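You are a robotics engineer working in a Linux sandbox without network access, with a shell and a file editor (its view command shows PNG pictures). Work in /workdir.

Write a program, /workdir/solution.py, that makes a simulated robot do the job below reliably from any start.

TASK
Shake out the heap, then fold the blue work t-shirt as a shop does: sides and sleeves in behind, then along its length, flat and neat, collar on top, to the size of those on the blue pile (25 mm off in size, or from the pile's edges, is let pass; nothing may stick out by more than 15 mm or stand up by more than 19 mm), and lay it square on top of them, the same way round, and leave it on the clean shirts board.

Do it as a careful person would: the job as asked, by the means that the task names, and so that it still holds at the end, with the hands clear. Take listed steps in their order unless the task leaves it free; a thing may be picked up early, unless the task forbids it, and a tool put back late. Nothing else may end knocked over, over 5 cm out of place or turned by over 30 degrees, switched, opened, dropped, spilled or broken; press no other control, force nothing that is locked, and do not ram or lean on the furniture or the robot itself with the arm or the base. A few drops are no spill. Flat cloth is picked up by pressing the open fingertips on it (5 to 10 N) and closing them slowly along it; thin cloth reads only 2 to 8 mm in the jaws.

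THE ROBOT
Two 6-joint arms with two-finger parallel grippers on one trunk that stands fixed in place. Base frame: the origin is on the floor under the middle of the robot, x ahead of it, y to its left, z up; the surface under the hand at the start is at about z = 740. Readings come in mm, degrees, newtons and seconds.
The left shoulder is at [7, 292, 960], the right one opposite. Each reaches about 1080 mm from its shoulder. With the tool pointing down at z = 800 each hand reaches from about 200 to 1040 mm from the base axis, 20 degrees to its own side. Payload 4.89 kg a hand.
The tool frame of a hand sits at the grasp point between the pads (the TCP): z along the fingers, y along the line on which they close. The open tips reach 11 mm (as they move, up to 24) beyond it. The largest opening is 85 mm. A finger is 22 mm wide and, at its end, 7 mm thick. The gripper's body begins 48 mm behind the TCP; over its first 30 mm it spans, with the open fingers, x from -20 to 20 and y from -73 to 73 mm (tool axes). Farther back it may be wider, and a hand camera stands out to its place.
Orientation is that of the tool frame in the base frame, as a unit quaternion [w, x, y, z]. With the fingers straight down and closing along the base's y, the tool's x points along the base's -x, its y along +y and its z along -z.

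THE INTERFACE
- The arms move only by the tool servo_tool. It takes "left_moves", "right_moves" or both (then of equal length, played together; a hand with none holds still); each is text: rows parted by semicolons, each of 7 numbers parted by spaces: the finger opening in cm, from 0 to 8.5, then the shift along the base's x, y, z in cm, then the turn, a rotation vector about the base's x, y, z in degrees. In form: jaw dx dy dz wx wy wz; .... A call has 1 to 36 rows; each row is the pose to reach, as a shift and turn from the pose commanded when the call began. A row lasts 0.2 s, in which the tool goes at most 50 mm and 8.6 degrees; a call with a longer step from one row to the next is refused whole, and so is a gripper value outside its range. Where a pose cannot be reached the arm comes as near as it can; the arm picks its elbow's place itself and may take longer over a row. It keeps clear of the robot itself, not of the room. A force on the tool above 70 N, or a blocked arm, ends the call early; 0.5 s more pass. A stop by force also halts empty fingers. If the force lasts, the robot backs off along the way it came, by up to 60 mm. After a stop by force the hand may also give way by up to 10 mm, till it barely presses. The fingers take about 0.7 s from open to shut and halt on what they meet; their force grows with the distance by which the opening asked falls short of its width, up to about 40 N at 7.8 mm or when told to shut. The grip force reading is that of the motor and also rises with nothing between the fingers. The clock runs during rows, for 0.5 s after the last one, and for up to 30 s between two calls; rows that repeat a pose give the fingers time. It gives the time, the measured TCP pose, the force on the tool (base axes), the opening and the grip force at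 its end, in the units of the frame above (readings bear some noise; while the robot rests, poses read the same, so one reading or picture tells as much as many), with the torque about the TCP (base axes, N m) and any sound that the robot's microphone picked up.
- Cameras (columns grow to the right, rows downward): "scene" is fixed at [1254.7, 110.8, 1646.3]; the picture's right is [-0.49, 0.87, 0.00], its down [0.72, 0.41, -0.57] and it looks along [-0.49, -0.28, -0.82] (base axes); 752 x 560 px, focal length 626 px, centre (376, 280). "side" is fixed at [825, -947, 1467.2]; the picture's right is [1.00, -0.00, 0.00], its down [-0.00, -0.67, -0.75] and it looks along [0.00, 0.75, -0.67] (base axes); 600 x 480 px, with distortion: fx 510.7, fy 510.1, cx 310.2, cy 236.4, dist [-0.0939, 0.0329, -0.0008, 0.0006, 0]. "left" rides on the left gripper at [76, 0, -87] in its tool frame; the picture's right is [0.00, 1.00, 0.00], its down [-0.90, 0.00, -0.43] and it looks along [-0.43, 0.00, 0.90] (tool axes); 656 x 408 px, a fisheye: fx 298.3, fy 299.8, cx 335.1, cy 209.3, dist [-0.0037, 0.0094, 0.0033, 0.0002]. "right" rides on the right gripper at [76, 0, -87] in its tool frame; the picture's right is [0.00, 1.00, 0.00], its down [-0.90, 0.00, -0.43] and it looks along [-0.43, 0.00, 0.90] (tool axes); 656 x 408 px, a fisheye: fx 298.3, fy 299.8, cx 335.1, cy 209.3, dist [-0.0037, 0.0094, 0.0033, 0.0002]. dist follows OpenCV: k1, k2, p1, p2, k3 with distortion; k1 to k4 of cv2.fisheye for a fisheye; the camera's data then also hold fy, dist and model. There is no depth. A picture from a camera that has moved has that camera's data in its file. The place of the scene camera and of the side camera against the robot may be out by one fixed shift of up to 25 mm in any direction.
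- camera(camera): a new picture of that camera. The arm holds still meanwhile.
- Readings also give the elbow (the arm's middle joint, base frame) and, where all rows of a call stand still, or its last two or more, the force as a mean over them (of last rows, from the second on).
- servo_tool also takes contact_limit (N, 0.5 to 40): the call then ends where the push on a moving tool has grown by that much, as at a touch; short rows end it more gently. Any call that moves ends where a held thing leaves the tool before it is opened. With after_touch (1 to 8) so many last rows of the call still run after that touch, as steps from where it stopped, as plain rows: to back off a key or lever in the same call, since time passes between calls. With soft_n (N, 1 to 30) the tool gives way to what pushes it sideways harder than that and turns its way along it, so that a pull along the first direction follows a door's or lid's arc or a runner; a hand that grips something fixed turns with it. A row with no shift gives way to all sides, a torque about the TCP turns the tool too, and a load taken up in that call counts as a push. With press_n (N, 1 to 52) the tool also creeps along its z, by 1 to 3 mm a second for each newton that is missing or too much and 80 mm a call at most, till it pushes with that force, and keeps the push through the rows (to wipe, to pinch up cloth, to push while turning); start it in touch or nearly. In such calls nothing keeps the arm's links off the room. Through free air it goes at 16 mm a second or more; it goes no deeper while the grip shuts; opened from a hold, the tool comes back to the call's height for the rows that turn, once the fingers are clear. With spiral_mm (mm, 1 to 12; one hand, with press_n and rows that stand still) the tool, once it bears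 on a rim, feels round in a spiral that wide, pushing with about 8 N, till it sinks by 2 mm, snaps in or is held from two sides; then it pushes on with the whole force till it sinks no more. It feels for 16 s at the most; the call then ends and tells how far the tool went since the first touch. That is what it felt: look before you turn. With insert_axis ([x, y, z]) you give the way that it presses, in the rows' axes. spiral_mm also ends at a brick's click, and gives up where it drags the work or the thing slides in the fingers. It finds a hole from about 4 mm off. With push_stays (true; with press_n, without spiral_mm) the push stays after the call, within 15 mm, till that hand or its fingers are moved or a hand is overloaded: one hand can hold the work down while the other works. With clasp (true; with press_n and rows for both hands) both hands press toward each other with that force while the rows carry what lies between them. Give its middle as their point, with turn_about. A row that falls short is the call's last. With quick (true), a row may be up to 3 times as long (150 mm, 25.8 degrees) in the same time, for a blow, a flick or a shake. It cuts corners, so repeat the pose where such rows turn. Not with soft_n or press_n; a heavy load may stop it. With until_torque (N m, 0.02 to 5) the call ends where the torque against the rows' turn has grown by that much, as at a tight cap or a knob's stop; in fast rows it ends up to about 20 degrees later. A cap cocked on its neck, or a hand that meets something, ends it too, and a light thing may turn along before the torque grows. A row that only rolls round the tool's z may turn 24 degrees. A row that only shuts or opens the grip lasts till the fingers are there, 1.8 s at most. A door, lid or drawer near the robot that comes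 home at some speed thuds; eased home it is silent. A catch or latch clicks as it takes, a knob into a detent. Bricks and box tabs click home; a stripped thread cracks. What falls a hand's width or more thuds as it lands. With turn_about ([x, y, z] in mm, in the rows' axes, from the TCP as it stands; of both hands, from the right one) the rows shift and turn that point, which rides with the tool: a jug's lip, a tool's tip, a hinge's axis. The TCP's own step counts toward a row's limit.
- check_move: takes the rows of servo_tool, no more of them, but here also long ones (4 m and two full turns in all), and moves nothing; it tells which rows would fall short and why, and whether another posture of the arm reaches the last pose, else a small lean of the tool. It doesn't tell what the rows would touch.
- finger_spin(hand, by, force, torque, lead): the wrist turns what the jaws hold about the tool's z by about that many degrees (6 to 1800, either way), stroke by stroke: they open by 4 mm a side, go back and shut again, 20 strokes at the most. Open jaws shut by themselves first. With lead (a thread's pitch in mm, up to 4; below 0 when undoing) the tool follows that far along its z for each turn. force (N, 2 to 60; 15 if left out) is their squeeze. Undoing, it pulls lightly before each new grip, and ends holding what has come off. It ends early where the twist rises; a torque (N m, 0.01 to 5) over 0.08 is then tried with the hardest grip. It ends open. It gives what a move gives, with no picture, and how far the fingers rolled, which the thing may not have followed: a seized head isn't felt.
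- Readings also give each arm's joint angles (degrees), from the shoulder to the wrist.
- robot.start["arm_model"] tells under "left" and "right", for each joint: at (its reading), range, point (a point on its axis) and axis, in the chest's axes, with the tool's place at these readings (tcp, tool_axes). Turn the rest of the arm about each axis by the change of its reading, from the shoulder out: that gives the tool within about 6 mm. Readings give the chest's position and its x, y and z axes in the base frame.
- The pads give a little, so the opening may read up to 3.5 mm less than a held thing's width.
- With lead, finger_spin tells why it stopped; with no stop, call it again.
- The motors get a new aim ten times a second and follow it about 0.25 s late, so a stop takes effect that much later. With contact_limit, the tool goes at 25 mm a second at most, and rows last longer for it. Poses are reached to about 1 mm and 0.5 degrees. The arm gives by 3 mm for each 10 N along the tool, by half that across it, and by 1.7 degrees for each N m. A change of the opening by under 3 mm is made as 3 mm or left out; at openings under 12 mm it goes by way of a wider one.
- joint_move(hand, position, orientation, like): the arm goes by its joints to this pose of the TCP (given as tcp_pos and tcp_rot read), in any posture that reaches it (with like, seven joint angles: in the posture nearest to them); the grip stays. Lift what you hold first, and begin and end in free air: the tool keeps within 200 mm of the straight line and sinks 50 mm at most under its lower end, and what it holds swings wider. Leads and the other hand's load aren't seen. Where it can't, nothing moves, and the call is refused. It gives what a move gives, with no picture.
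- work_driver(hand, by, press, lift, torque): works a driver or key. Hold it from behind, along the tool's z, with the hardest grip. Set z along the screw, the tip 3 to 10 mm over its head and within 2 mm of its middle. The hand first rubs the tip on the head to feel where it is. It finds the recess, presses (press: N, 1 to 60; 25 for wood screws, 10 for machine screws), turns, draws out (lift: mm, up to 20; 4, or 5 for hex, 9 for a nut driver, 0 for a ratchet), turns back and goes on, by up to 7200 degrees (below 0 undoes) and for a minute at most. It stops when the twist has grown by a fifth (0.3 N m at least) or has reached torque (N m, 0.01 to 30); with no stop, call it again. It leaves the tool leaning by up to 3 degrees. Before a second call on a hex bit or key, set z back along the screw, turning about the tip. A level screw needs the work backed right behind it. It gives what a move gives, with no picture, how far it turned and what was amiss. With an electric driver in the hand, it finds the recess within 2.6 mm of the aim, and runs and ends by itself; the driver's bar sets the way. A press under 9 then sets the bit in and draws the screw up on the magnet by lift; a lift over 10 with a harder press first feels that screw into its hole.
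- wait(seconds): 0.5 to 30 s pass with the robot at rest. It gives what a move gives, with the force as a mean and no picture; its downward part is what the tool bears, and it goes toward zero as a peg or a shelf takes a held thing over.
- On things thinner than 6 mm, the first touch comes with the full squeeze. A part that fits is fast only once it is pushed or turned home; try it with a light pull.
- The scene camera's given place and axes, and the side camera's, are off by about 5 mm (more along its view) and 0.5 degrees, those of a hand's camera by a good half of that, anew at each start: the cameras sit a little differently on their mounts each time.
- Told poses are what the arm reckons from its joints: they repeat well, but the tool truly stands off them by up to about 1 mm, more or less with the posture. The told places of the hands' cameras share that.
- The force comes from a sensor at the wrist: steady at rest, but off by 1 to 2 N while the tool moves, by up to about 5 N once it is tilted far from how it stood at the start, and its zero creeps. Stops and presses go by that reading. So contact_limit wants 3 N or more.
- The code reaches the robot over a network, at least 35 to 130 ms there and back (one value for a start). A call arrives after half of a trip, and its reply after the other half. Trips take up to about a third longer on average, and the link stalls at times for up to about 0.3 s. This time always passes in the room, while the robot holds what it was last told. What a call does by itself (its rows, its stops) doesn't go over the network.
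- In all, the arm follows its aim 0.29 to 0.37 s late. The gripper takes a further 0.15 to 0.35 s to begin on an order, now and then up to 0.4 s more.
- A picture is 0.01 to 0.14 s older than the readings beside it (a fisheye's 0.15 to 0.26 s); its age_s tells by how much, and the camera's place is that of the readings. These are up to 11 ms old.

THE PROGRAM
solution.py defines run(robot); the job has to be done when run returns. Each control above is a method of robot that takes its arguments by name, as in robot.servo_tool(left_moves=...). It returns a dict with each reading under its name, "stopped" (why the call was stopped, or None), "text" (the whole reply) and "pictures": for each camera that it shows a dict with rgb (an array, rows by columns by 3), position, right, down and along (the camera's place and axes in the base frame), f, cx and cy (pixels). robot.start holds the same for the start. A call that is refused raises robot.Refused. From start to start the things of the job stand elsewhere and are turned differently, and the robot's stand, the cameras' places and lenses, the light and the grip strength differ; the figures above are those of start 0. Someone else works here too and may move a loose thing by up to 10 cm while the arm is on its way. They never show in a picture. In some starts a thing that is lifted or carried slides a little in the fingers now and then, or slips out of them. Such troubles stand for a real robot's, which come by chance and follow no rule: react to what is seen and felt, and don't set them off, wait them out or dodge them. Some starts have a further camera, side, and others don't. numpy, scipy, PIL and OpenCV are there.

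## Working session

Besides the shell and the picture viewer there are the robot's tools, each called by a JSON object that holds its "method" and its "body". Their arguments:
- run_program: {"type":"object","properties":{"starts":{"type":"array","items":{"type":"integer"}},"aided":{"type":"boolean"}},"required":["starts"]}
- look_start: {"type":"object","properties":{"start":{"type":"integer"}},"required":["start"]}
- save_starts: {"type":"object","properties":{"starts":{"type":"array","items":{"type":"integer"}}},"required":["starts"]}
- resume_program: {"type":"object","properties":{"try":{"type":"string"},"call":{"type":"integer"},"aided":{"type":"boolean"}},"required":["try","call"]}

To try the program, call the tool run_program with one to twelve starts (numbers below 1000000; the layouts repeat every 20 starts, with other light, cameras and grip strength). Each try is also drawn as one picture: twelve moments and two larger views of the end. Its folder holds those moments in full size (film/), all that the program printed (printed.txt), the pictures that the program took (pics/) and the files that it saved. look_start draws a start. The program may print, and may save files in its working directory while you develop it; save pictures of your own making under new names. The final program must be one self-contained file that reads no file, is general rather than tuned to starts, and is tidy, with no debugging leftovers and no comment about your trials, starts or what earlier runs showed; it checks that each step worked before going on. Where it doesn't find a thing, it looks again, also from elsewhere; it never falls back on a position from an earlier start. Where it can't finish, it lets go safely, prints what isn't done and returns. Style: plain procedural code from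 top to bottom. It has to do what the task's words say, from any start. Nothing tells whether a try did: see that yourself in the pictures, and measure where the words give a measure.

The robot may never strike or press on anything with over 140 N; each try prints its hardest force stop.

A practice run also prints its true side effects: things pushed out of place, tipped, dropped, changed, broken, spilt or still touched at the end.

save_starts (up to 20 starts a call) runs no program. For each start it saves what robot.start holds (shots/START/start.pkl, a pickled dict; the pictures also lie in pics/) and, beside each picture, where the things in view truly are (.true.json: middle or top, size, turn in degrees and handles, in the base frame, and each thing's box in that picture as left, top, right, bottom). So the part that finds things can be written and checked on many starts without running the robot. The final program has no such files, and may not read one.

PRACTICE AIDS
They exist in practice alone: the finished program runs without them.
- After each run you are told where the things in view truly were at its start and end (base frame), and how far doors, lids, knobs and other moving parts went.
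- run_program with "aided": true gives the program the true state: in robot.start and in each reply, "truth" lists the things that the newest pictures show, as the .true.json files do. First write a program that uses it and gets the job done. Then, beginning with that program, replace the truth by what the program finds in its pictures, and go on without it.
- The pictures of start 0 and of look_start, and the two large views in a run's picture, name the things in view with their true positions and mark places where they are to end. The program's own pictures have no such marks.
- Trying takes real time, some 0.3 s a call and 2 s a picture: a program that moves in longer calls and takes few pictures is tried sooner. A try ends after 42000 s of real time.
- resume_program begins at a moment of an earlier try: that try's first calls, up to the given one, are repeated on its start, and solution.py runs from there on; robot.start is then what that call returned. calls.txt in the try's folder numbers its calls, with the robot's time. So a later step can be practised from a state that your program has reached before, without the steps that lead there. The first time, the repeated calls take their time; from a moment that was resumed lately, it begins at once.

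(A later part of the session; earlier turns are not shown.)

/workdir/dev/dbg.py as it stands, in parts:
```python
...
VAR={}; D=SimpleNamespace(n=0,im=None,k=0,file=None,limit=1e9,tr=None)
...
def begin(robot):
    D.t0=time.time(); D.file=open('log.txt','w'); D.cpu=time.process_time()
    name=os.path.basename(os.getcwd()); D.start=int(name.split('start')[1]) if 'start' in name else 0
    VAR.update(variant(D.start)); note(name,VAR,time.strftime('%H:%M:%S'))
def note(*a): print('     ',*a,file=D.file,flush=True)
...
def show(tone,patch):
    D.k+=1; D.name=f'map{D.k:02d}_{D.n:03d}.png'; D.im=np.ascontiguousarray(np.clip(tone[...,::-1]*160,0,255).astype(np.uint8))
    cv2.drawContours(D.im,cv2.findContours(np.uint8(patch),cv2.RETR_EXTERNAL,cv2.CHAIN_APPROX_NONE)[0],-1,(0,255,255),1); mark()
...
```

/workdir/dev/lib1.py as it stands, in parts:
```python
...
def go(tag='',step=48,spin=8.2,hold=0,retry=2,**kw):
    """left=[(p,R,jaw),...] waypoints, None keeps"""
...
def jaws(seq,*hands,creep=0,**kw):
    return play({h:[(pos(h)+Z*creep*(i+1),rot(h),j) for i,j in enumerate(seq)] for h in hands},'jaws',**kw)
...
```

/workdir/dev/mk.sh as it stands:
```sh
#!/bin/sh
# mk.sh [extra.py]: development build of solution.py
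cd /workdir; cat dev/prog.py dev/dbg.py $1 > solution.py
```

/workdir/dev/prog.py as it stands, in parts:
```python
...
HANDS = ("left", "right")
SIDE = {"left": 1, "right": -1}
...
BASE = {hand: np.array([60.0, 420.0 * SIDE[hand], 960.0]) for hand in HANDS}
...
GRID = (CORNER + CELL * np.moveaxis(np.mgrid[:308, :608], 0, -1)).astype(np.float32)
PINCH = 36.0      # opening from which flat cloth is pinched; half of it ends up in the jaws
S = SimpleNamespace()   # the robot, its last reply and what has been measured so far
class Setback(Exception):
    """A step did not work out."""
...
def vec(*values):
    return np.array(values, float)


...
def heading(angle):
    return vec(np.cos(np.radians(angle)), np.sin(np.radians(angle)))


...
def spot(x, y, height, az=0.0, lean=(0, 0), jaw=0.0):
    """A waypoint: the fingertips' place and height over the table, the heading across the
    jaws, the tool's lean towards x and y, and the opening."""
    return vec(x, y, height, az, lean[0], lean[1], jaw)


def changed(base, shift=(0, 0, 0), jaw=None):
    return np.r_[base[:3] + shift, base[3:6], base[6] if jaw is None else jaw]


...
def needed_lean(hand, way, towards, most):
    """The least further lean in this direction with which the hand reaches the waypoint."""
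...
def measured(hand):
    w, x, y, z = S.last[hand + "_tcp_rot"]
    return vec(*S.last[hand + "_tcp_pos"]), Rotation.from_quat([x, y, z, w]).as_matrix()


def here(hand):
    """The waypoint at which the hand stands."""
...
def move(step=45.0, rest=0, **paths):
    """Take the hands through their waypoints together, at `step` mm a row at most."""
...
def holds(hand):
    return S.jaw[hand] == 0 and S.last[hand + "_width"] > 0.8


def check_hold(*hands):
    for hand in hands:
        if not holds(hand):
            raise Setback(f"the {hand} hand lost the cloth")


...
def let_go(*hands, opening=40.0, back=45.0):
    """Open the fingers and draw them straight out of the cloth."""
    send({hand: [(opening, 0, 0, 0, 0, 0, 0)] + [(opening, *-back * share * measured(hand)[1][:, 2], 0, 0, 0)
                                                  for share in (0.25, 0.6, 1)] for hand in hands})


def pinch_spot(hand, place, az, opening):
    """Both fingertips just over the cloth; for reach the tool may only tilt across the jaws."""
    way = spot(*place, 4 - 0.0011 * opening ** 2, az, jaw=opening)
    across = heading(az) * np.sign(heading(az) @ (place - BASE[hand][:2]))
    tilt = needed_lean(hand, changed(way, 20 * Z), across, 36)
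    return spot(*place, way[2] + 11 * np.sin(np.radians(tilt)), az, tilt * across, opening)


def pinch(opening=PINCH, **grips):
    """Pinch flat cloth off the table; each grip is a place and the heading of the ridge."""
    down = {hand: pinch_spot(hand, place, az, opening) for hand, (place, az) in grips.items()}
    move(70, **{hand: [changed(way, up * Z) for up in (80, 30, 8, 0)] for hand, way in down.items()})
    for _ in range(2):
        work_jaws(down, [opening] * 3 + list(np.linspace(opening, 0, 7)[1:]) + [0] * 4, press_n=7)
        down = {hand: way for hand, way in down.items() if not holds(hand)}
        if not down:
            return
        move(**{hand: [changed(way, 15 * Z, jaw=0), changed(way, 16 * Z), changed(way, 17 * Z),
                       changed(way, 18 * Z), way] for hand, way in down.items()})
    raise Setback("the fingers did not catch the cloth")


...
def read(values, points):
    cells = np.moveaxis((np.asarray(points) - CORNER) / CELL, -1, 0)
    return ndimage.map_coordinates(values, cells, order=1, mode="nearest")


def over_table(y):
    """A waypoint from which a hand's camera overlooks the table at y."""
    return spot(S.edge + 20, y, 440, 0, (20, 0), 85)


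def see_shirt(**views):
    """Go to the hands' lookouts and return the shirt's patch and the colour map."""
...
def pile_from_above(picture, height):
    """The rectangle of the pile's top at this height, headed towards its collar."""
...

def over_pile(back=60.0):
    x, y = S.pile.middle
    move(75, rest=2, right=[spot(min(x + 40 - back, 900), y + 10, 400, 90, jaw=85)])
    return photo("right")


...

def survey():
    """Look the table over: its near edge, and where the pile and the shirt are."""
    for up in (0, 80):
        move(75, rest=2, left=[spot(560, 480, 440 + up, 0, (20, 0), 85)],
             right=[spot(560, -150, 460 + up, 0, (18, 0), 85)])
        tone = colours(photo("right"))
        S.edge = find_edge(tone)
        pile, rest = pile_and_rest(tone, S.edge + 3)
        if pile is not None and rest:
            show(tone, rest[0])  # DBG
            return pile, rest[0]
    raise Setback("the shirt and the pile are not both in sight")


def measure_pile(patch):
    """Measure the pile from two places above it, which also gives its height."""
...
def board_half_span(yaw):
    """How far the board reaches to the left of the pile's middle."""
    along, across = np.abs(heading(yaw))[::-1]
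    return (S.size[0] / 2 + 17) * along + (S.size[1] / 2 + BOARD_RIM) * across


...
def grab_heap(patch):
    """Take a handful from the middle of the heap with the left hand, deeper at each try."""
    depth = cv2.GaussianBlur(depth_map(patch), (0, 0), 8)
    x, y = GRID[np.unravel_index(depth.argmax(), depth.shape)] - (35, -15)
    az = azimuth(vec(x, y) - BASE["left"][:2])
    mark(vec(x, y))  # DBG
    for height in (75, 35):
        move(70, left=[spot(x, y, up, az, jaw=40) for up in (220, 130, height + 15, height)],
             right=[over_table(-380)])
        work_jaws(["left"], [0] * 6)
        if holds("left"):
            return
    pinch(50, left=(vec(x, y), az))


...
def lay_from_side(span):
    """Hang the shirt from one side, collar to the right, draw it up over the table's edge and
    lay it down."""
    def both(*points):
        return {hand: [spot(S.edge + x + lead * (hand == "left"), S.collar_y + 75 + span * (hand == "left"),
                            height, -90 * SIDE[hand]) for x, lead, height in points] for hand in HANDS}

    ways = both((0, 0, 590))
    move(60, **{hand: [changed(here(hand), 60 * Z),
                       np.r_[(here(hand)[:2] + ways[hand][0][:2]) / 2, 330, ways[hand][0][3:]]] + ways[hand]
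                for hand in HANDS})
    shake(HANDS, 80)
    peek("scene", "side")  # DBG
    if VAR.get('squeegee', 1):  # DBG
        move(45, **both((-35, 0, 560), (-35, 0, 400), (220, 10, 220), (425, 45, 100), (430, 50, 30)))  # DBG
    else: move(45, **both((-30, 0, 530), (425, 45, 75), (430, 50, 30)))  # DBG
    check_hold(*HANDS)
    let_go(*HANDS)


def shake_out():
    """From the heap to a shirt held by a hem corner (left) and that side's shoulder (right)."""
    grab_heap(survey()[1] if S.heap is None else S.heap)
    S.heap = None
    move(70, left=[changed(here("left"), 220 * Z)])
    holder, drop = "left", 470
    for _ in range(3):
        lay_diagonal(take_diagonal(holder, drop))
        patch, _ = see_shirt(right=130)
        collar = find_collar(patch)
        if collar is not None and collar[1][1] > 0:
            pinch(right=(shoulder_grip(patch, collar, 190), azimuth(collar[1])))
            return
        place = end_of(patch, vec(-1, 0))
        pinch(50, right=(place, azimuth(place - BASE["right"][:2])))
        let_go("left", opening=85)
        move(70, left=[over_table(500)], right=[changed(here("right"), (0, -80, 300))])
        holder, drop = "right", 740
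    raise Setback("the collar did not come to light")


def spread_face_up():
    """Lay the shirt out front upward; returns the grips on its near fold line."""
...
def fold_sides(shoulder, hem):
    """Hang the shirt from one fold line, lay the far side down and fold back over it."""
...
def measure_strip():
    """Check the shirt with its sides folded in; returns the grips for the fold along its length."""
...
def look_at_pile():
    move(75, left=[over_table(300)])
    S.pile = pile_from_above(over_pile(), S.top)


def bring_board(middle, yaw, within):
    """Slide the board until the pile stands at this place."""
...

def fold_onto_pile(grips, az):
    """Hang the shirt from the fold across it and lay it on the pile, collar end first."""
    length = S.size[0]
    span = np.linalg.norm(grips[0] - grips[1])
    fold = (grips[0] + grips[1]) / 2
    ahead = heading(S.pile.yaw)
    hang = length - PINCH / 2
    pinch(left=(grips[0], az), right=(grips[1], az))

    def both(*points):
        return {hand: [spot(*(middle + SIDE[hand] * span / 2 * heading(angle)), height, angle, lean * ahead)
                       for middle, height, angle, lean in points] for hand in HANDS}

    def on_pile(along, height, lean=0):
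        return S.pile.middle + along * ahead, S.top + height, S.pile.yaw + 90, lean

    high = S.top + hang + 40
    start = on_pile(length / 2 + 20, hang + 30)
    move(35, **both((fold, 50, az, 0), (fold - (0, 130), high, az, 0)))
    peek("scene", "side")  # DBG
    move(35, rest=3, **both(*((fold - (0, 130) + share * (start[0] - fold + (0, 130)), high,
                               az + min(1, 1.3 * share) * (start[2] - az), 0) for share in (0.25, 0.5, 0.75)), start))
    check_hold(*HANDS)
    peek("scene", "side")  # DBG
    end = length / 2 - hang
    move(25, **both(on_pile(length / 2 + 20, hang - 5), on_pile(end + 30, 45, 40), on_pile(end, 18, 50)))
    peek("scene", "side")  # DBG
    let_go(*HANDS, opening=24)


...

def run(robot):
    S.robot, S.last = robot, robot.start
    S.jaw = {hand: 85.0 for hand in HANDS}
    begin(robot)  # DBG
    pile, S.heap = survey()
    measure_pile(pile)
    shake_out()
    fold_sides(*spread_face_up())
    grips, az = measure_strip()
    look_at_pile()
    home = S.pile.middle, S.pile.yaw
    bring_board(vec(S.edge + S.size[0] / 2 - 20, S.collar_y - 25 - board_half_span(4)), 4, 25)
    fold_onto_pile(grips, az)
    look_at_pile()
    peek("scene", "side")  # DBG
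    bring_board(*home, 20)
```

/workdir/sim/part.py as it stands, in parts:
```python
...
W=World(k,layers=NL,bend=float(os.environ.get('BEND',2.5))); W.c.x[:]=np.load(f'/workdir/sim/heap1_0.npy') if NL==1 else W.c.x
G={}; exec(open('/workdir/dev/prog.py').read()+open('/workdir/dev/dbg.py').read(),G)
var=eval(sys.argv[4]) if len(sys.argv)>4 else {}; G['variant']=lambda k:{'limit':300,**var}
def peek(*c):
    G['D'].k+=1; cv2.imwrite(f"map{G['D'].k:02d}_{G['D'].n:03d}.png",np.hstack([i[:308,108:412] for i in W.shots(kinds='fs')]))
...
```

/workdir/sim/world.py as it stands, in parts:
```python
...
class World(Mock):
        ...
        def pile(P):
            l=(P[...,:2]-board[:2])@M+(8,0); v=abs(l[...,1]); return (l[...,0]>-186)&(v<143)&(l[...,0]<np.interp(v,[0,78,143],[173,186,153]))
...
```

View /workdir/v/a.png

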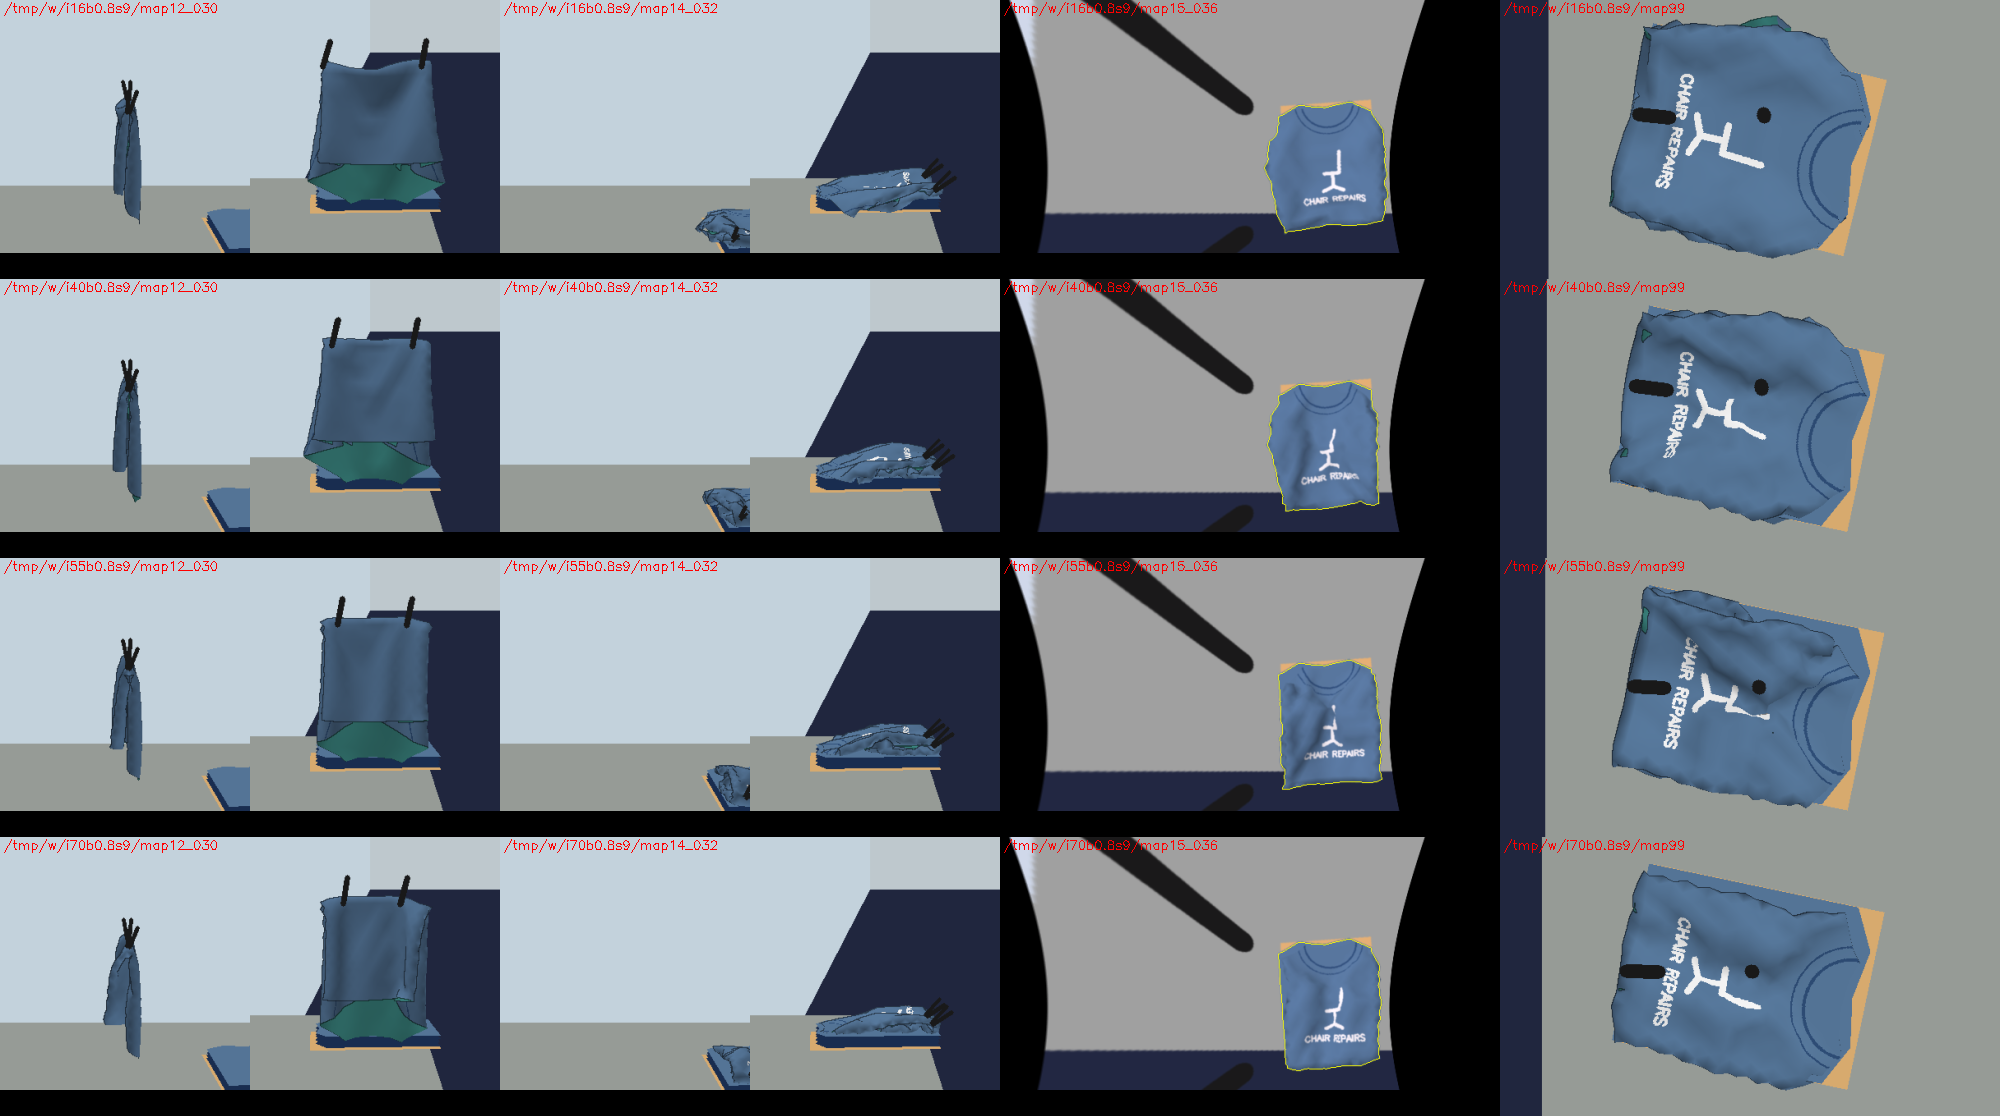

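```bash
cd /workdir; python3 - <<'E'
s=open('dev/prog.py').read()
old=s[s.index('def pinch_spot('):s.index('    move(70, **{hand: [changed(way, up * Z) for up in (80, 30, 8, 0)]')]
new='''def pinch_spot(hand, opening, place, az, tilt=0.0):
    """Both fingertips just over the cloth; the tool may only tilt across the jaws."""
    across = heading(az) * np.sign(heading(az) @ (place - BASE[hand][:2]))
    way = spot(*place, 4 - 0.0011 * opening ** 2, az, tilt * across, opening)
    tilt += needed_lean(hand, changed(way, 20 * Z), across, 36 - tilt)
    return spot(*place, way[2] + 11 * abs(np.sin(np.radians(tilt))), az, tilt * across, opening)


def pinch(opening=PINCH, **grips):
    """Pinch flat cloth off the table; each grip is a place and the heading of the ridge."""
    down = {hand: pinch_spot(hand, opening, *grip) for hand, grip in grips.items()}
'''
s=s.replace(old,new)
old=s[s.index('def fold_onto_pile('):s.index('    def on_pile(')]
new='''def fold_onto_pile(grips, az):
    """Hang the shirt from the fold across it and lay it on the pile, collar end first."""
    length = S.size[0]
    span = np.linalg.norm(grips[0] - grips[1])
    fold = (grips[0] + grips[1]) / 2
    ahead = heading(S.pile.yaw)
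    hang = length - PINCH / 2
    toe = {"left": -VAR.get('tl', 8), "right": VAR.get('tr', 20)}
    pinch(VAR.get('open', PINCH), left=(grips[0], az, toe["left"]), right=(grips[1], az, toe["right"]))
    peek("left", "right")  # DBG

    def both(*points):
        return {hand: [spot(*(middle + SIDE[hand] * span / 2 * heading(angle)), height, angle,
                            lean * ahead + toe[hand] * heading(angle))
                       for middle, height, angle, lean in points] for hand in HANDS}

'''
s=s.replace(old,new)
s=s.replace("""    x, y = GRID[np.unravel_index(depth.argmax(), depth.shape)] - (35, -15)
""","""    inner = GRID[depth > 0.6 * depth.max()]
    middle = inner[np.linalg.norm(inner - GRID[patch].mean(axis=0), axis=1).argmin()]
    x, y = middle + 0.07 * (measured("right")[0][:2] - (110, 0) - middle)
""")
s=s.replace("""    grab_heap(survey()[1] if S.heap is None else S.heap)
    S.heap = None
""","""    grab_heap(see_shirt(left=520, right=60)[0])
""")
s=s.replace("""def survey():
    \"\"\"Look the table over: its near edge, and where the pile and the shirt are.\"\"\"""","""def survey():
    \"\"\"Look the table over: its near edge, and where the pile is.\"\"\"""")
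s=s.replace("""        if pile is not None and rest:
            show(tone, rest[0])  # DBG
            return pile, rest[0]
    raise Setback("the shirt and the pile are not both in sight")""","""        if pile is not None:
            show(tone, pile)  # DBG
            return pile
    raise Setback("the pile is not in sight")""")
old=s[s.index('def run(robot):'):]
new='''def put_down():
    """Lower what the hands still hold onto the middle of the table, and let go."""
    holding = [hand for hand in HANDS if holds(hand)]
    move(**{hand: [changed(here(hand), 40 * Z)] for hand in HANDS})
    for hand in [hand for hand in HANDS if hand not in holding] + holding[1:]:
        let_go(hand, opening=85, back=70)
        move(60, **{hand: [changed(here(hand), (0, 150 * SIDE[hand], 60)), over_table(480 * SIDE[hand])]})
    for hand in holding[:1]:
        high = max(here(hand)[2], 480)
        move(60, **{hand: [spot(S.edge + x, 230, height, -45 * SIDE[hand])
                           for x, height in ((130, high), (260, 330), (250, 120))]})
        let_go(hand, opening=85, back=70)


def run(robot):
    S.robot, S.last = robot, robot.start
    S.jaw = {hand: 85.0 for hand in HANDS}
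    begin(robot)  # DBG
    measure_pile(survey())
    for _ in range(4):
        try:
            shake_out()
            fold_sides(*spread_face_up())
            grips, az = measure_strip()
            break
        except Setback as setback:
            note("SETBACK", setback)  # DBG
            put_down()
    peek("scene", "side")  # DBG
    look_at_pile()
    home = S.pile.middle, S.pile.yaw
    bring_board(vec(S.edge + S.size[0] / 2 - 20, S.collar_y - 25 - board_half_span(4)), 4, 25)
    fold_onto_pile(grips, az)
    look_at_pile()
    peek("scene", "side")  # DBG
    bring_board(*home, 20)
    peek("scene", "side")  # DBG
'''
s=s.replace(old,new)
s=s.replace("""    move(75, left=[over_table(300)])
    S.pile = pile_from_above(over_pile(), S.top)""","""    S.pile = pile_from_above(over_pile(left=[over_table(400)]), S.top)""")
s=s.replace("""def over_pile(back=60.0):
    x, y = S.pile.middle
    move(75, rest=2, right=[spot(min(x + 40 - back, 900), y + 10, 400, 90, jaw=85)])""","""def over_pile(back=60.0, **left):
    x, y = S.pile.middle
    move(75, rest=2, right=[spot(min(x + 40 - back, 900), y + 10, 400, 90, jaw=85)], **left)""")
open('dev/prog.py','w').write(s)
E
for v in "{'inset':60}" "{'inset':45,'tl':0,'tr':22}"; do (TAG=q$RANDOM BEND=0.8 timeout 570 python3 sim/part.py 9 1 1 "$v" 2>&1 | sed "s/^/$v /" | cut -c1-220) & done; wait
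```

```text
{'inset':60} clasp gaps [15.9, 15.9]
{'inset':60} WARN call 27 of 13 rows {('right', 'arms3-4'): (25, 8)} {'left': [844.0, 320.0, 768.0], 'right': [667.0, 321.0, 769.0]}
{'inset':60} WARN call 29 of 14 rows {('right', 'arms3-4'): (-1, 13)} {'left': [837.0, 192.0, 1206.0], 'right': [666.0, 189.0, 1204.0]}
{'inset':60} WARN call 30 of 22 rows {('right', 'arms3-4'): (7, 0)} {'left': [932.0, -129.0, 1184.0], 'right': [951.0, -316.0, 1192.0]}
{'inset':60} WARN call 32 of 4 rows {('right', 'close'): (195, 3)} {'left': [524.0, -163.0, 851.0], 'right': [538.0, -357.0, 848.0]}
{'inset':60} clasp gaps [16.7, 15.0]
{'inset':60} t 80 board [ 931. -436.  -10.] along -195.0 181.0 across -160.0 137.0 top 856.0
{'inset':45,'tl':0,'tr':22} clasp gaps [15.9, 15.9]
{'inset':45,'tl':0,'tr':22} WARN call 27 of 13 rows {('right', 'arms3-4'): (21, 8)} {'left': [856.0, 319.0, 767.0], 'right': [652.0, 321.0, 769.0]}
{'inset':45,'tl':0,'tr':22} WARN call 29 of 14 rows {('right', 'arms3-4'): (5, 13)} {'left': [851.0, 191.0, 1205.0], 'right': [651.0, 190.0, 1204.0]}
{'inset':45,'tl':0,'tr':22} WARN call 30 of 22 rows {('right', 'arms3-4'): (8, 0)} {'left': [931.0, -117.0, 1185.0], 'right': [952.0, -331.0, 1192.0]}
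{'inset':45,'tl':0,'tr':22} WARN call 32 of 4 rows {('right', 'close'): (196, 3)} {'left': [523.0, -157.0, 852.0], 'right': [540.0, -374.0, 847.0]}
{'inset':45,'tl':0,'tr':22} clasp gaps [6.6, 25.0]
{'inset':45,'tl':0,'tr':22} t 80 board [ 925. -434.  -14.] along -193.0 185.0 across -178.0 171.0 top 849.0
```

```bash
cd /workdir; python3 - <<'E'
s=open('dev/prog.py').read()
old=s[s.index('    high = S.top + hang + 40'):s.index('    check_hold(*HANDS)\n    peek("scene", "side")  # DBG\n    end = length / 2 - hang')]
new='''    high = S.top + hang + 40
    start = on_pile(length / 2 + 20, hang + 30)
    lifted = fold - (30, 130)
    move(35, **both((fold, 50, az, 0), (fold - (15, 90), 280, az + 5, 0), (lifted, high, az + 25, 0)))
    peek("scene", "side")  # DBG
    move(35, rest=3, **both(*((lifted + share * (start[0] - lifted), high,
                               az + 25 + 1.2 * share * (start[2] - az - 25), 0) for share in (0.25, 0.5, 0.75)), start))
'''
s=s.replace(old,new)
s=s.replace("on_pile(end + 30, 45, 40), on_pile(end, 18, 50)))","on_pile(end + 30, 45, 36), on_pile(end, 18, 45)))")
s=s.replace("""    peek("scene", "side")  # DBG
    let_go(*HANDS, opening=24)
""","""    peek("scene", "side")  # DBG
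    let_go(*HANDS, opening=24, back=36)
    move(**{hand: [changed(here(hand), 70 * Z)] for hand in HANDS})
""")
s=s.replace("""    fold_onto_pile(grips, az)
    look_at_pile()
""","""    fold_onto_pile(grips, az)
    pile_from_above(over_pile(left=[over_table(400)]), S.top + 12)
""")
open('dev/prog.py','w').write(s)
E
(TAG=q BEND=0.8 timeout 570 python3 sim/part.py 12 1 1 "{'inset':60}" 2>&1 | cut -c1-220) & (timeout 570 python3 sim/whole.py 13 2 1 "{'diag':600,'inset':45}" 2>&1 | cut -c1-220); wait; grep 'SETB\|length\|collar\|hem' /tmp/w/2_start13/log.txt | cut -c1-200
```

```text
clasp gaps [16.7, 16.3]
WARN call 27 of 13 rows {('right', 'arms3-4'): (23, 8)} {'left': [842.0, 324.0, 768.0], 'right': [668.0, 324.0, 769.0]}
WARN call 32 of 4 rows {('right', 'close'): (215, 3)} {'left': [534.0, -165.0, 847.0], 'right': [549.0, -353.0, 844.0]}
WARN call 33 of 2 rows {('right', 'close'): (216, 0)} {'left': [534.0, -165.0, 917.0], 'right': [549.0, -353.0, 914.0]}
clasp gaps [16.5, 16.5]
t 82 board [ 924. -447.    9.] along -194.0 188.0 across -162.0 135.0 top 850.0
      length 400
      length 678
      collar [877. 170.  21.] error 5.55
      length 340
      length 647
      collar [1042.  270. -181.] error 4.84
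      length 465
```

```bash
cd /workdir; cat > dev/x7.py <<'E'
def variant(k):
    i=[100,103,104,109,112,113,114,115,116,117,118,119].index(k)
    return dict(limit=225,wide=70,inset=[58,45,58,30][i%4],squeegee=int(i%3!=2),open=[36,48][i//2%2],span=[0,-15][i//6])
E
sh dev/mk.sh dev/x7.py; python3 -c "import ast;ast.parse(open('solution.py').read())"
```

```text
(no output)
```

{"method": "run_program", "body": {"starts": [100,103,104,109,112,113,114,115,116,117,118,119], "aided": true}}

```text
start 100: the program ran to its end; ended at 2 s after 2 calls; force stops 0; side effects: none; picture: runs/007_start100/film.png
truly, at the start (base frame, mm): clean shirts board top [945.0, -379.0, 781.0], turned -76.0 degrees; blue work t-shirt middle [823.0, 37.0, 784.0], its own corners (two of the hem, then the upper outer ends) [[917.0, 45.0, 743.0], [813.0, 19.0, 742.0], [904.0, 162.0, 752.0], [892.0, -22.0, 741.0]], the middle of its top edge [714.0, 69.0, 744.0], 12% lying open; folded work t-shirt middle [936.0, -378.0, 778.0], turned -74.0 degrees; folded work t-shirt middle [951.0, -379.0, 758.0], turned -77.0 degrees; clean shirts board middle [945.0, -379.0, 744.0], turned -76.0 degrees
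truly, at the end (base frame, mm): clean shirts board top [945.0, -379.0, 781.0], turned -76.0 degrees; blue work t-shirt middle [823.0, 37.0, 784.0], its own corners (two of the hem, then the upper outer ends) [[917.0, 45.0, 743.0], [813.0, 19.0, 742.0], [904.0, 162.0, 752.0], [892.0, -22.0, 741.0]], the middle of its top edge [714.0, 69.0, 744.0], 12% lying open
ho} {tag or ''}", *(f"{h[0]}:{np.round(here(h)[:6]).astype(int).tolist()} F{np.round(r[h+'_wrist_force'],1).tolist()} w{r[h+'_width']} g{r[h+'_finger_force']:.0f}".replace(', ',',') for h in HANDS),*extra,file=D.file,flush=True)
                                                  ~^^^^^
KeyError: 't'

start 103: the program ran to its end; ended at 2 s after 2 calls; force stops 0; side effects: none; picture: runs/007_start103/film.png
truly, at the start (base frame, mm): clean shirts board top [909.0, -339.0, 781.0], turned -74.0 degrees; blue work t-shirt middle [823.0, 37.0, 784.0], its own corners (two of the hem, then the upper outer ends) [[917.0, 45.0, 743.0], [813.0, 19.0, 742.0], [904.0, 162.0, 752.0], [892.0, -22.0, 741.0]], the middle of its top edge [714.0, 69.0, 744.0], 12% lying open; folded work t-shirt middle [900.0, -337.0, 778.0], turned -73.0 degrees
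truly, at the end (base frame, mm): clean shirts board top [909.0, -339.0, 781.0], turned -74.0 degrees; blue work t-shirt middle [823.0, 37.0, 784.0], its own corners (two of the hem, then the upper outer ends) [[917.0, 45.0, 743.0], [813.0, 19.0, 742.0], [904.0, 162.0, 752.0], [892.0, -22.0, 741.0]], the middle of its top edge [714.0, 69.0, 744.0], 12% lying open
ho} {tag or ''}", *(f"{h[0]}:{np.round(here(h)[:6]).astype(int).tolist()} F{np.round(r[h+'_wrist_force'],1).tolist()} w{r[h+'_width']} g{r[h+'_finger_force']:.0f}".replace(', ',',') for h in HANDS),*extra,file=D.file,flush=True)
                                                  ~^^^^^
KeyError: 't'

start 104: the program ran to its end; ended at 3 s after 2 calls; force stops 0; side effects: none; picture: runs/007_start104/film.png
truly, at the start (base frame, mm): clean shirts board top [940.0, -388.0, 781.0], turned -79.0 degrees; blue work t-shirt middle [823.0, 37.0, 784.0], its own corners (two of the hem, then the upper outer ends) [[917.0, 45.0, 743.0], [813.0, 19.0, 742.0], [904.0, 162.0, 752.0], [892.0, -22.0, 741.0]], the middle of its top edge [714.0, 69.0, 744.0], 12% lying open
truly, at the end (base frame, mm): clean shirts board top [940.0, -388.0, 781.0], turned -79.0 degrees; blue work t-shirt middle [823.0, 37.0, 784.0], its own corners (two of the hem, then the upper outer ends) [[917.0, 45.0, 743.0], [813.0, 19.0, 742.0], [904.0, 162.0, 752.0], [892.0, -22.0, 741.0]], the middle of its top edge [714.0, 69.0, 744.0], 12% lying open
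ho} {tag or ''}", *(f"{h[0]}:{np.round(here(h)[:6]).astype(int).tolist()} F{np.round(r[h+'_wrist_force'],1).tolist()} w{r[h+'_width']} g{r[h+'_finger_force']:.0f}".replace(', ',',') for h in HANDS),*extra,file=D.file,flush=True)
                                                  ~^^^^^
KeyError: 't'

start 109: the program ran to its end; ended at 2 s after 2 calls; force stops 0; side effects: none; picture: runs/007_start109/film.png
truly, at the start (base frame, mm): clean shirts board top [919.0, -438.0, 781.0], turned -102.0 degrees; blue work t-shirt middle [807.0, 83.0, 784.0], its own corners (two of the hem, then the upper outer ends) [[713.0, 75.0, 743.0], [817.0, 101.0, 742.0], [726.0, -42.0, 752.0], [738.0, 142.0, 741.0]], the middle of its top edge [916.0, 51.0, 744.0], 12% lying open
truly, at the end (base frame, mm): clean shirts board top [919.0, -438.0, 781.0], turned -102.0 degrees; blue work t-shirt middle [807.0, 83.0, 784.0], its own corners (two of the hem, then the upper outer ends) [[713.0, 75.0, 743.0], [817.0, 101.0, 742.0], [726.0, -42.0, 752.0], [738.0, 142.0, 741.0]], the middle of its top edge [916.0, 51.0, 744.0], 12% lying open
ho} {tag or ''}", *(f"{h[0]}:{np.round(here(h)[:6]).astype(int).tolist()} F{np.round(r[h+'_wrist_force'],1).tolist()} w{r[h+'_width']} g{r[h+'_finger_force']:.0f}".replace(', ',',') for h in HANDS),*extra,file=D.file,flush=True)
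                                                  ~^^^^^
KeyError: 't'

start 112: the program ran to its end; ended at 3 s after 2 calls; force stops 0; side effects: none; picture: runs/007_start112/film.png
truly, at the start (base frame, mm): clean shirts board top [923.0, -447.0, 781.0], turned -81.0 degrees; blue work t-shirt middle [823.0, 37.0, 784.0], its own corners (two of the hem, then the upper outer ends) [[917.0, 45.0, 743.0], [813.0, 19.0, 742.0], [904.0, 162.0, 752.0], [892.0, -22.0, 741.0]], the middle of its top edge [714.0, 69.0, 744.0], 12% lying open; folded work t-shirt middle [914.0, -444.0, 778.0], turned -79.0 degrees
truly, at the end (base frame, mm): clean shirts board top [923.0, -447.0, 781.0], turned -81.0 degrees; blue work t-shirt middle [823.0, 37.0, 784.0], its own corners (two of the hem, then the upper outer ends) [[917.0, 45.0, 743.0], [813.0, 19.0, 742.0], [904.0, 162.0, 752.0], [892.0, -22.0, 741.0]], the middle of its top edge [714.0, 69.0, 744.0], 12% lying open
ho} {tag or ''}", *(f"{h[0]}:{np.round(here(h)[:6]).astype(int).tolist()} F{np.round(r[h+'_wrist_force'],1).tolist()} w{r[h+'_width']} g{r[h+'_finger_force']:.0f}".replace(', ',',') for h in HANDS),*extra,file=D.file,flush=True)
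                                                  ~^^^^^
KeyError: 't'

start 113: the program ran to its end; ended at 3 s after 2 calls; force stops 0; side effects: none; picture: runs/007_start113/film.png
truly, at the start (base frame, mm): clean shirts board top [887.0, -447.0, 781.0], turned -99.0 degrees; blue work t-shirt middle [823.0, 37.0, 784.0], its own corners (two of the hem, then the upper outer ends) [[917.0, 45.0, 743.0], [813.0, 19.0, 742.0], [904.0, 162.0, 752.0], [892.0, -22.0, 741.0]], the middle of its top edge [714.0, 69.0, 744.0], 12% lying open; folded work t-shirt middle [880.0, -442.0, 778.0], turned -98.0 degrees; folded work t-shirt middle [895.0, -454.0, 758.0], turned -100.0 degrees; clean shirts board middle [887.0, -447.0, 744.0], turned -99.0 degrees
truly, at the end (base frame, mm): clean shirts board top [887.0, -447.0, 781.0], turned -99.0 degrees; blue work t-shirt middle [823.0, 37.0, 784.0], its own corners (two of the hem, then the upper outer ends) [[917.0, 45.0, 743.0], [813.0, 19.0, 742.0], [904.0, 162.0, 752.0], [892.0, -22.0, 741.0]], the middle of its top edge [714.0, 69.0, 744.0], 12% lying open
ho} {tag or ''}", *(f"{h[0]}:{np.round(here(h)[:6]).astype(int).tolist()} F{np.round(r[h+'_wrist_force'],1).tolist()} w{r[h+'_width']} g{r[h+'_finger_force']:.0f}".replace(', ',',') for h in HANDS),*extra,file=D.file,flush=True)
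                                                  ~^^^^^
KeyError: 't'

start 114: the program ran to its end; ended at 3 s after 2 calls; force stops 0; side effects: none; picture: runs/007_start114/film.png
truly, at the start (base frame, mm): clean shirts board top [877.0, -425.0, 781.0], turned -105.0 degrees; blue work t-shirt middle [823.0, 37.0, 784.0], its own corners (two of the hem, then the upper outer ends) [[917.0, 45.0, 743.0], [813.0, 19.0, 742.0], [904.0, 162.0, 752.0], [892.0, -22.0, 741.0]], the middle of its top edge [714.0, 69.0, 744.0], 12% lying open; folded work t-shirt middle [870.0, -419.0, 778.0], turned -103.0 degrees; folded work t-shirt middle [883.0, -426.0, 758.0], turned -106.0 degrees; clean shirts board middle [877.0, -425.0, 744.0], turned -105.0 degrees
truly, at the end (base frame, mm): clean shirts board top [877.0, -425.0, 781.0], turned -105.0 degrees; blue work t-shirt middle [823.0, 37.0, 784.0], its own corners (two of the hem, then the upper outer ends) [[917.0, 45.0, 743.0], [813.0, 19.0, 742.0], [904.0, 162.0, 752.0], [892.0, -22.0, 741.0]], the middle of its top edge [714.0, 69.0, 744.0], 12% lying open
ho} {tag or ''}", *(f"{h[0]}:{np.round(here(h)[:6]).astype(int).tolist()} F{np.round(r[h+'_wrist_force'],1).tolist()} w{r[h+'_width']} g{r[h+'_finger_force']:.0f}".replace(', ',',') for h in HANDS),*extra,file=D.file,flush=True)
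                                                  ~^^^^^
KeyError: 't'

start 115: the program ran to its end; ended at 2 s after 2 calls; force stops 0; side effects: none; picture: runs/007_start115/film.png
truly, at the start (base frame, mm): clean shirts board top [860.0, -347.0, 781.0], turned -81.0 degrees; blue work t-shirt middle [807.0, 83.0, 784.0], its own corners (two of the hem, then the upper outer ends) [[713.0, 75.0, 743.0], [817.0, 101.0, 742.0], [726.0, -42.0, 752.0], [738.0, 142.0, 741.0]], the middle of its top edge [916.0, 51.0, 744.0], 12% lying open; folded work t-shirt middle [851.0, -344.0, 778.0], turned -80.0 degrees; folded work t-shirt middle [867.0, -341.0, 758.0], turned -82.0 degrees; clean shirts board middle [860.0, -347.0, 744.0], turned -81.0 degrees
truly, at the end (base frame, mm): clean shirts board top [860.0, -347.0, 781.0], turned -81.0 degrees; blue work t-shirt middle [807.0, 83.0, 784.0], its own corners (two of the hem, then the upper outer ends) [[713.0, 75.0, 743.0], [817.0, 101.0, 742.0], [726.0, -42.0, 752.0], [738.0, 142.0, 741.0]], the middle of its top edge [916.0, 51.0, 744.0], 12% lying open
ho} {tag or ''}", *(f"{h[0]}:{np.round(here(h)[:6]).astype(int).tolist()} F{np.round(r[h+'_wrist_force'],1).tolist()} w{r[h+'_width']} g{r[h+'_finger_force']:.0f}".replace(', ',',') for h in HANDS),*extra,file=D.file,flush=True)
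                                                  ~^^^^^
KeyError: 't'

start 116: the program ran to its end; ended at 2 s after 2 calls; force stops 0; side effects: none; picture: runs/007_start116/film.png
truly, at the start (base frame, mm): clean shirts board top [865.0, -338.0, 781.0], turned -101.0 degrees; blue work t-shirt middle [823.0, 37.0, 784.0], its own corners (two of the hem, then the upper outer ends) [[917.0, 45.0, 743.0], [813.0, 19.0, 742.0], [904.0, 162.0, 752.0], [892.0, -22.0, 741.0]], the middle of its top edge [714.0, 69.0, 744.0], 12% lying open
truly, at the end (base frame, mm): clean shirts board top [865.0, -338.0, 781.0], turned -101.0 degrees; blue work t-shirt middle [823.0, 37.0, 784.0], its own corners (two of the hem, then the upper outer ends) [[917.0, 45.0, 743.0], [813.0, 19.0, 742.0], [904.0, 162.0, 752.0], [892.0, -22.0, 741.0]], the middle of its top edge [714.0, 69.0, 744.0], 12% lying open
ho} {tag or ''}", *(f"{h[0]}:{np.round(here(h)[:6]).astype(int).tolist()} F{np.round(r[h+'_wrist_force'],1).tolist()} w{r[h+'_width']} g{r[h+'_finger_force']:.0f}".replace(', ',',') for h in HANDS),*extra,file=D.file,flush=True)
                                                  ~^^^^^
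KeyError: 't'

start 117: the program ran to its end; ended at 3 s after 2 calls; force stops 0; side effects: none; picture: runs/007_start117/film.png
truly, at the start (base frame, mm): clean shirts board top [915.0, -398.0, 781.0], turned -100.0 degrees; blue work t-shirt middle [823.0, 37.0, 784.0], its own corners (two of the hem, then the upper outer ends) [[917.0, 45.0, 743.0], [813.0, 19.0, 742.0], [904.0, 162.0, 752.0], [892.0, -22.0, 741.0]], the middle of its top edge [714.0, 69.0, 744.0], 12% lying open; folded work t-shirt middle [907.0, -393.0, 778.0], turned -99.0 degrees; folded work t-shirt middle [922.0, -404.0, 758.0], turned -102.0 degrees; clean shirts board middle [915.0, -398.0, 744.0], turned -100.0 degrees
truly, at the end (base frame, mm): clean shirts board top [915.0, -398.0, 781.0], turned -100.0 degrees; blue work t-shirt middle [823.0, 37.0, 784.0], its own corners (two of the hem, then the upper outer ends) [[917.0, 45.0, 743.0], [813.0, 19.0, 742.0], [904.0, 162.0, 752.0], [892.0, -22.0, 741.0]], the middle of its top edge [714.0, 69.0, 744.0], 12% lying open
ho} {tag or ''}", *(f"{h[0]}:{np.round(here(h)[:6]).astype(int).tolist()} F{np.round(r[h+'_wrist_force'],1).tolist()} w{r[h+'_width']} g{r[h+'_finger_force']:.0f}".replace(', ',',') for h in HANDS),*extra,file=D.file,flush=True)
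                                                  ~^^^^^
KeyError: 't'

start 118: the program ran to its end; ended at 2 s after 2 calls; force stops 0; side effects: none; picture: runs/007_start118/film.png
truly, at the start (base frame, mm): clean shirts board top [908.0, -352.0, 781.0], turned -92.0 degrees; blue work t-shirt middle [807.0, 83.0, 784.0], its own corners (two of the hem, then the upper outer ends) [[713.0, 75.0, 743.0], [817.0, 101.0, 742.0], [726.0, -42.0, 752.0], [738.0, 142.0, 741.0]], the middle of its top edge [916.0, 51.0, 744.0], 12% lying open; folded work t-shirt middle [900.0, -348.0, 778.0], turned -90.0 degrees; folded work t-shirt middle [917.0, -356.0, 758.0], turned -93.0 degrees
truly, at the end (base frame, mm): clean shirts board top [908.0, -352.0, 781.0], turned -92.0 degrees; blue work t-shirt middle [807.0, 83.0, 784.0], its own corners (two of the hem, then the upper outer ends) [[713.0, 75.0, 743.0], [817.0, 101.0, 742.0], [726.0, -42.0, 752.0], [738.0, 142.0, 741.0]], the middle of its top edge [916.0, 51.0, 744.0], 12% lying open
ho} {tag or ''}", *(f"{h[0]}:{np.round(here(h)[:6]).astype(int).tolist()} F{np.round(r[h+'_wrist_force'],1).tolist()} w{r[h+'_width']} g{r[h+'_finger_force']:.0f}".replace(', ',',') for h in HANDS),*extra,file=D.file,flush=True)
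                                                  ~^^^^^
KeyError: 't'

start 119: the program ran to its end; ended at 3 s after 2 calls; force stops 0; side effects: none; picture: runs/007_start119/film.png
truly, at the start (base frame, mm): clean shirts board top [895.0, -391.0, 781.0], turned -105.0 degrees; blue work t-shirt middle [807.0, 83.0, 784.0], its own corners (two of the hem, then the upper outer ends) [[713.0, 75.0, 743.0], [817.0, 101.0, 742.0], [726.0, -42.0, 752.0], [738.0, 142.0, 741.0]], the middle of its top edge [916.0, 51.0, 744.0], 12% lying open
truly, at the end (base frame, mm): clean shirts board top [895.0, -391.0, 781.0], turned -105.0 degrees; blue work t-shirt middle [807.0, 83.0, 784.0], its own corners (two of the hem, then the upper outer ends) [[713.0, 75.0, 743.0], [817.0, 101.0, 742.0], [726.0, -42.0, 752.0], [738.0, 142.0, 741.0]], the middle of its top edge [916.0, 51.0, 744.0], 12% lying open
ho} {tag or ''}", *(f"{h[0]}:{np.round(here(h)[:6]).astype(int).tolist()} F{np.round(r[h+'_wrist_force'],1).tolist()} w{r[h+'_width']} g{r[h+'_finger_force']:.0f}".replace(', ',',') for h in HANDS),*extra,file=D.file,flush=True)
                                                  ~^^^^^
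KeyError: 't'
```

```bash
cd /workdir; cat runs/007_start100/log.txt | cut -c1-250; grep -n "def snap" -A12 dev/lib1.py; cat runs/007_start100/calls.txt; cat runs/007_start100/pics/002*.json | head -50; ls runs/007_start100/pics
```

```text
      007_start100 {'limit': 225, 'wide': 70, 'inset': 58, 'squeegee': 1, 'open': 36, 'span': 0} 09:34:30
  1 [    4s t=2.1] survey>move {'quick': True} l:[560,481,440,0,20,0] F[-1.5,-0.4,-0.5] w85.0 g0 r:[560,-150,460,0,18,0] F[-0.3,-0.9,1.1] w85.0 g0
      Traceback (most recent call last):
  File "solution.py", line 934, in run
    try: work(robot)
         ~~~~^^^^^^^
  File "solution.py", line 876, in run
    measure_pile(survey())
                 ~~~~~~^^
  File "solution.py", line 499, in survey
    tone = colours(photo("right"))
                   ~~~~~^^^^^^^^^
  File "solution.py", line 280, in photo
    log("photo " + hand)  # DBG
    ~~~^^^^^^^^^^^^^^^^^
  File "solution.py", line 910, in log
    print(f"{D.n:3d} [{time.time()-D.t0:5.0f}s t={r['t']:.1f}] {who} {tag or ''}", *(f"{h[0]}:{np.round(here(h)[:6]).astype(int).tolist()} F{np.round(r[h+'_wrist_force'],1).tolist()} w{r[h+'_width']} g{r[h+'_finger_force']:.0f}".replace(', ',',') for
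                                                  ~^^^^^
KeyError: 't'

      end 09:34:36 cpu 0.1
84:def snap(*cams):
85-    out=[]
86-    for c in cams:
87-        if c not in S.robot.start['pictures'] and c=='side': continue
88-        r=S.robot.camera(camera=c); out.append(r['pictures'][c]); S.n+=1
89-        if 'left_tcp_pos' in r: S.last=r
90-    log('snap '+' '.join(cams))
91-    return out
92-def shake(hands,amp,n,rest=0):
93-    return play({h:[(pos(h)+np.array(amp)*k,rot(h),S.jaw[h]) for k in [1,0]*n+[0]*(1+rest)] for h in hands},'shake',quick=True)
94-def tip_len(w): return 24.2-57+np.sqrt(57**2-(w/2-5)**2)
1 2.1 s servo_tool
2 2.3 s camera
{"position": [453.6, -149.0, 1283.1], "right": [-0.001, 1.0, 0.0009], "down": [0.7265, 0.0001, 0.6872], "along": [0.6872, 0.0013, -0.7265], "f": 298.3, "cx": 335.1, "cy": 209.3, "fy": 299.8, "dist": [-0.0037, 0.0094, 0.0033, 0.0002], "model": "fisheye", "age_s": 0.19}000_left.json
000_left.png
000_right.json
000_right.png
000_scene.json
000_scene.png
000_side.json
000_side.png
002_right.json
002_right.png
```

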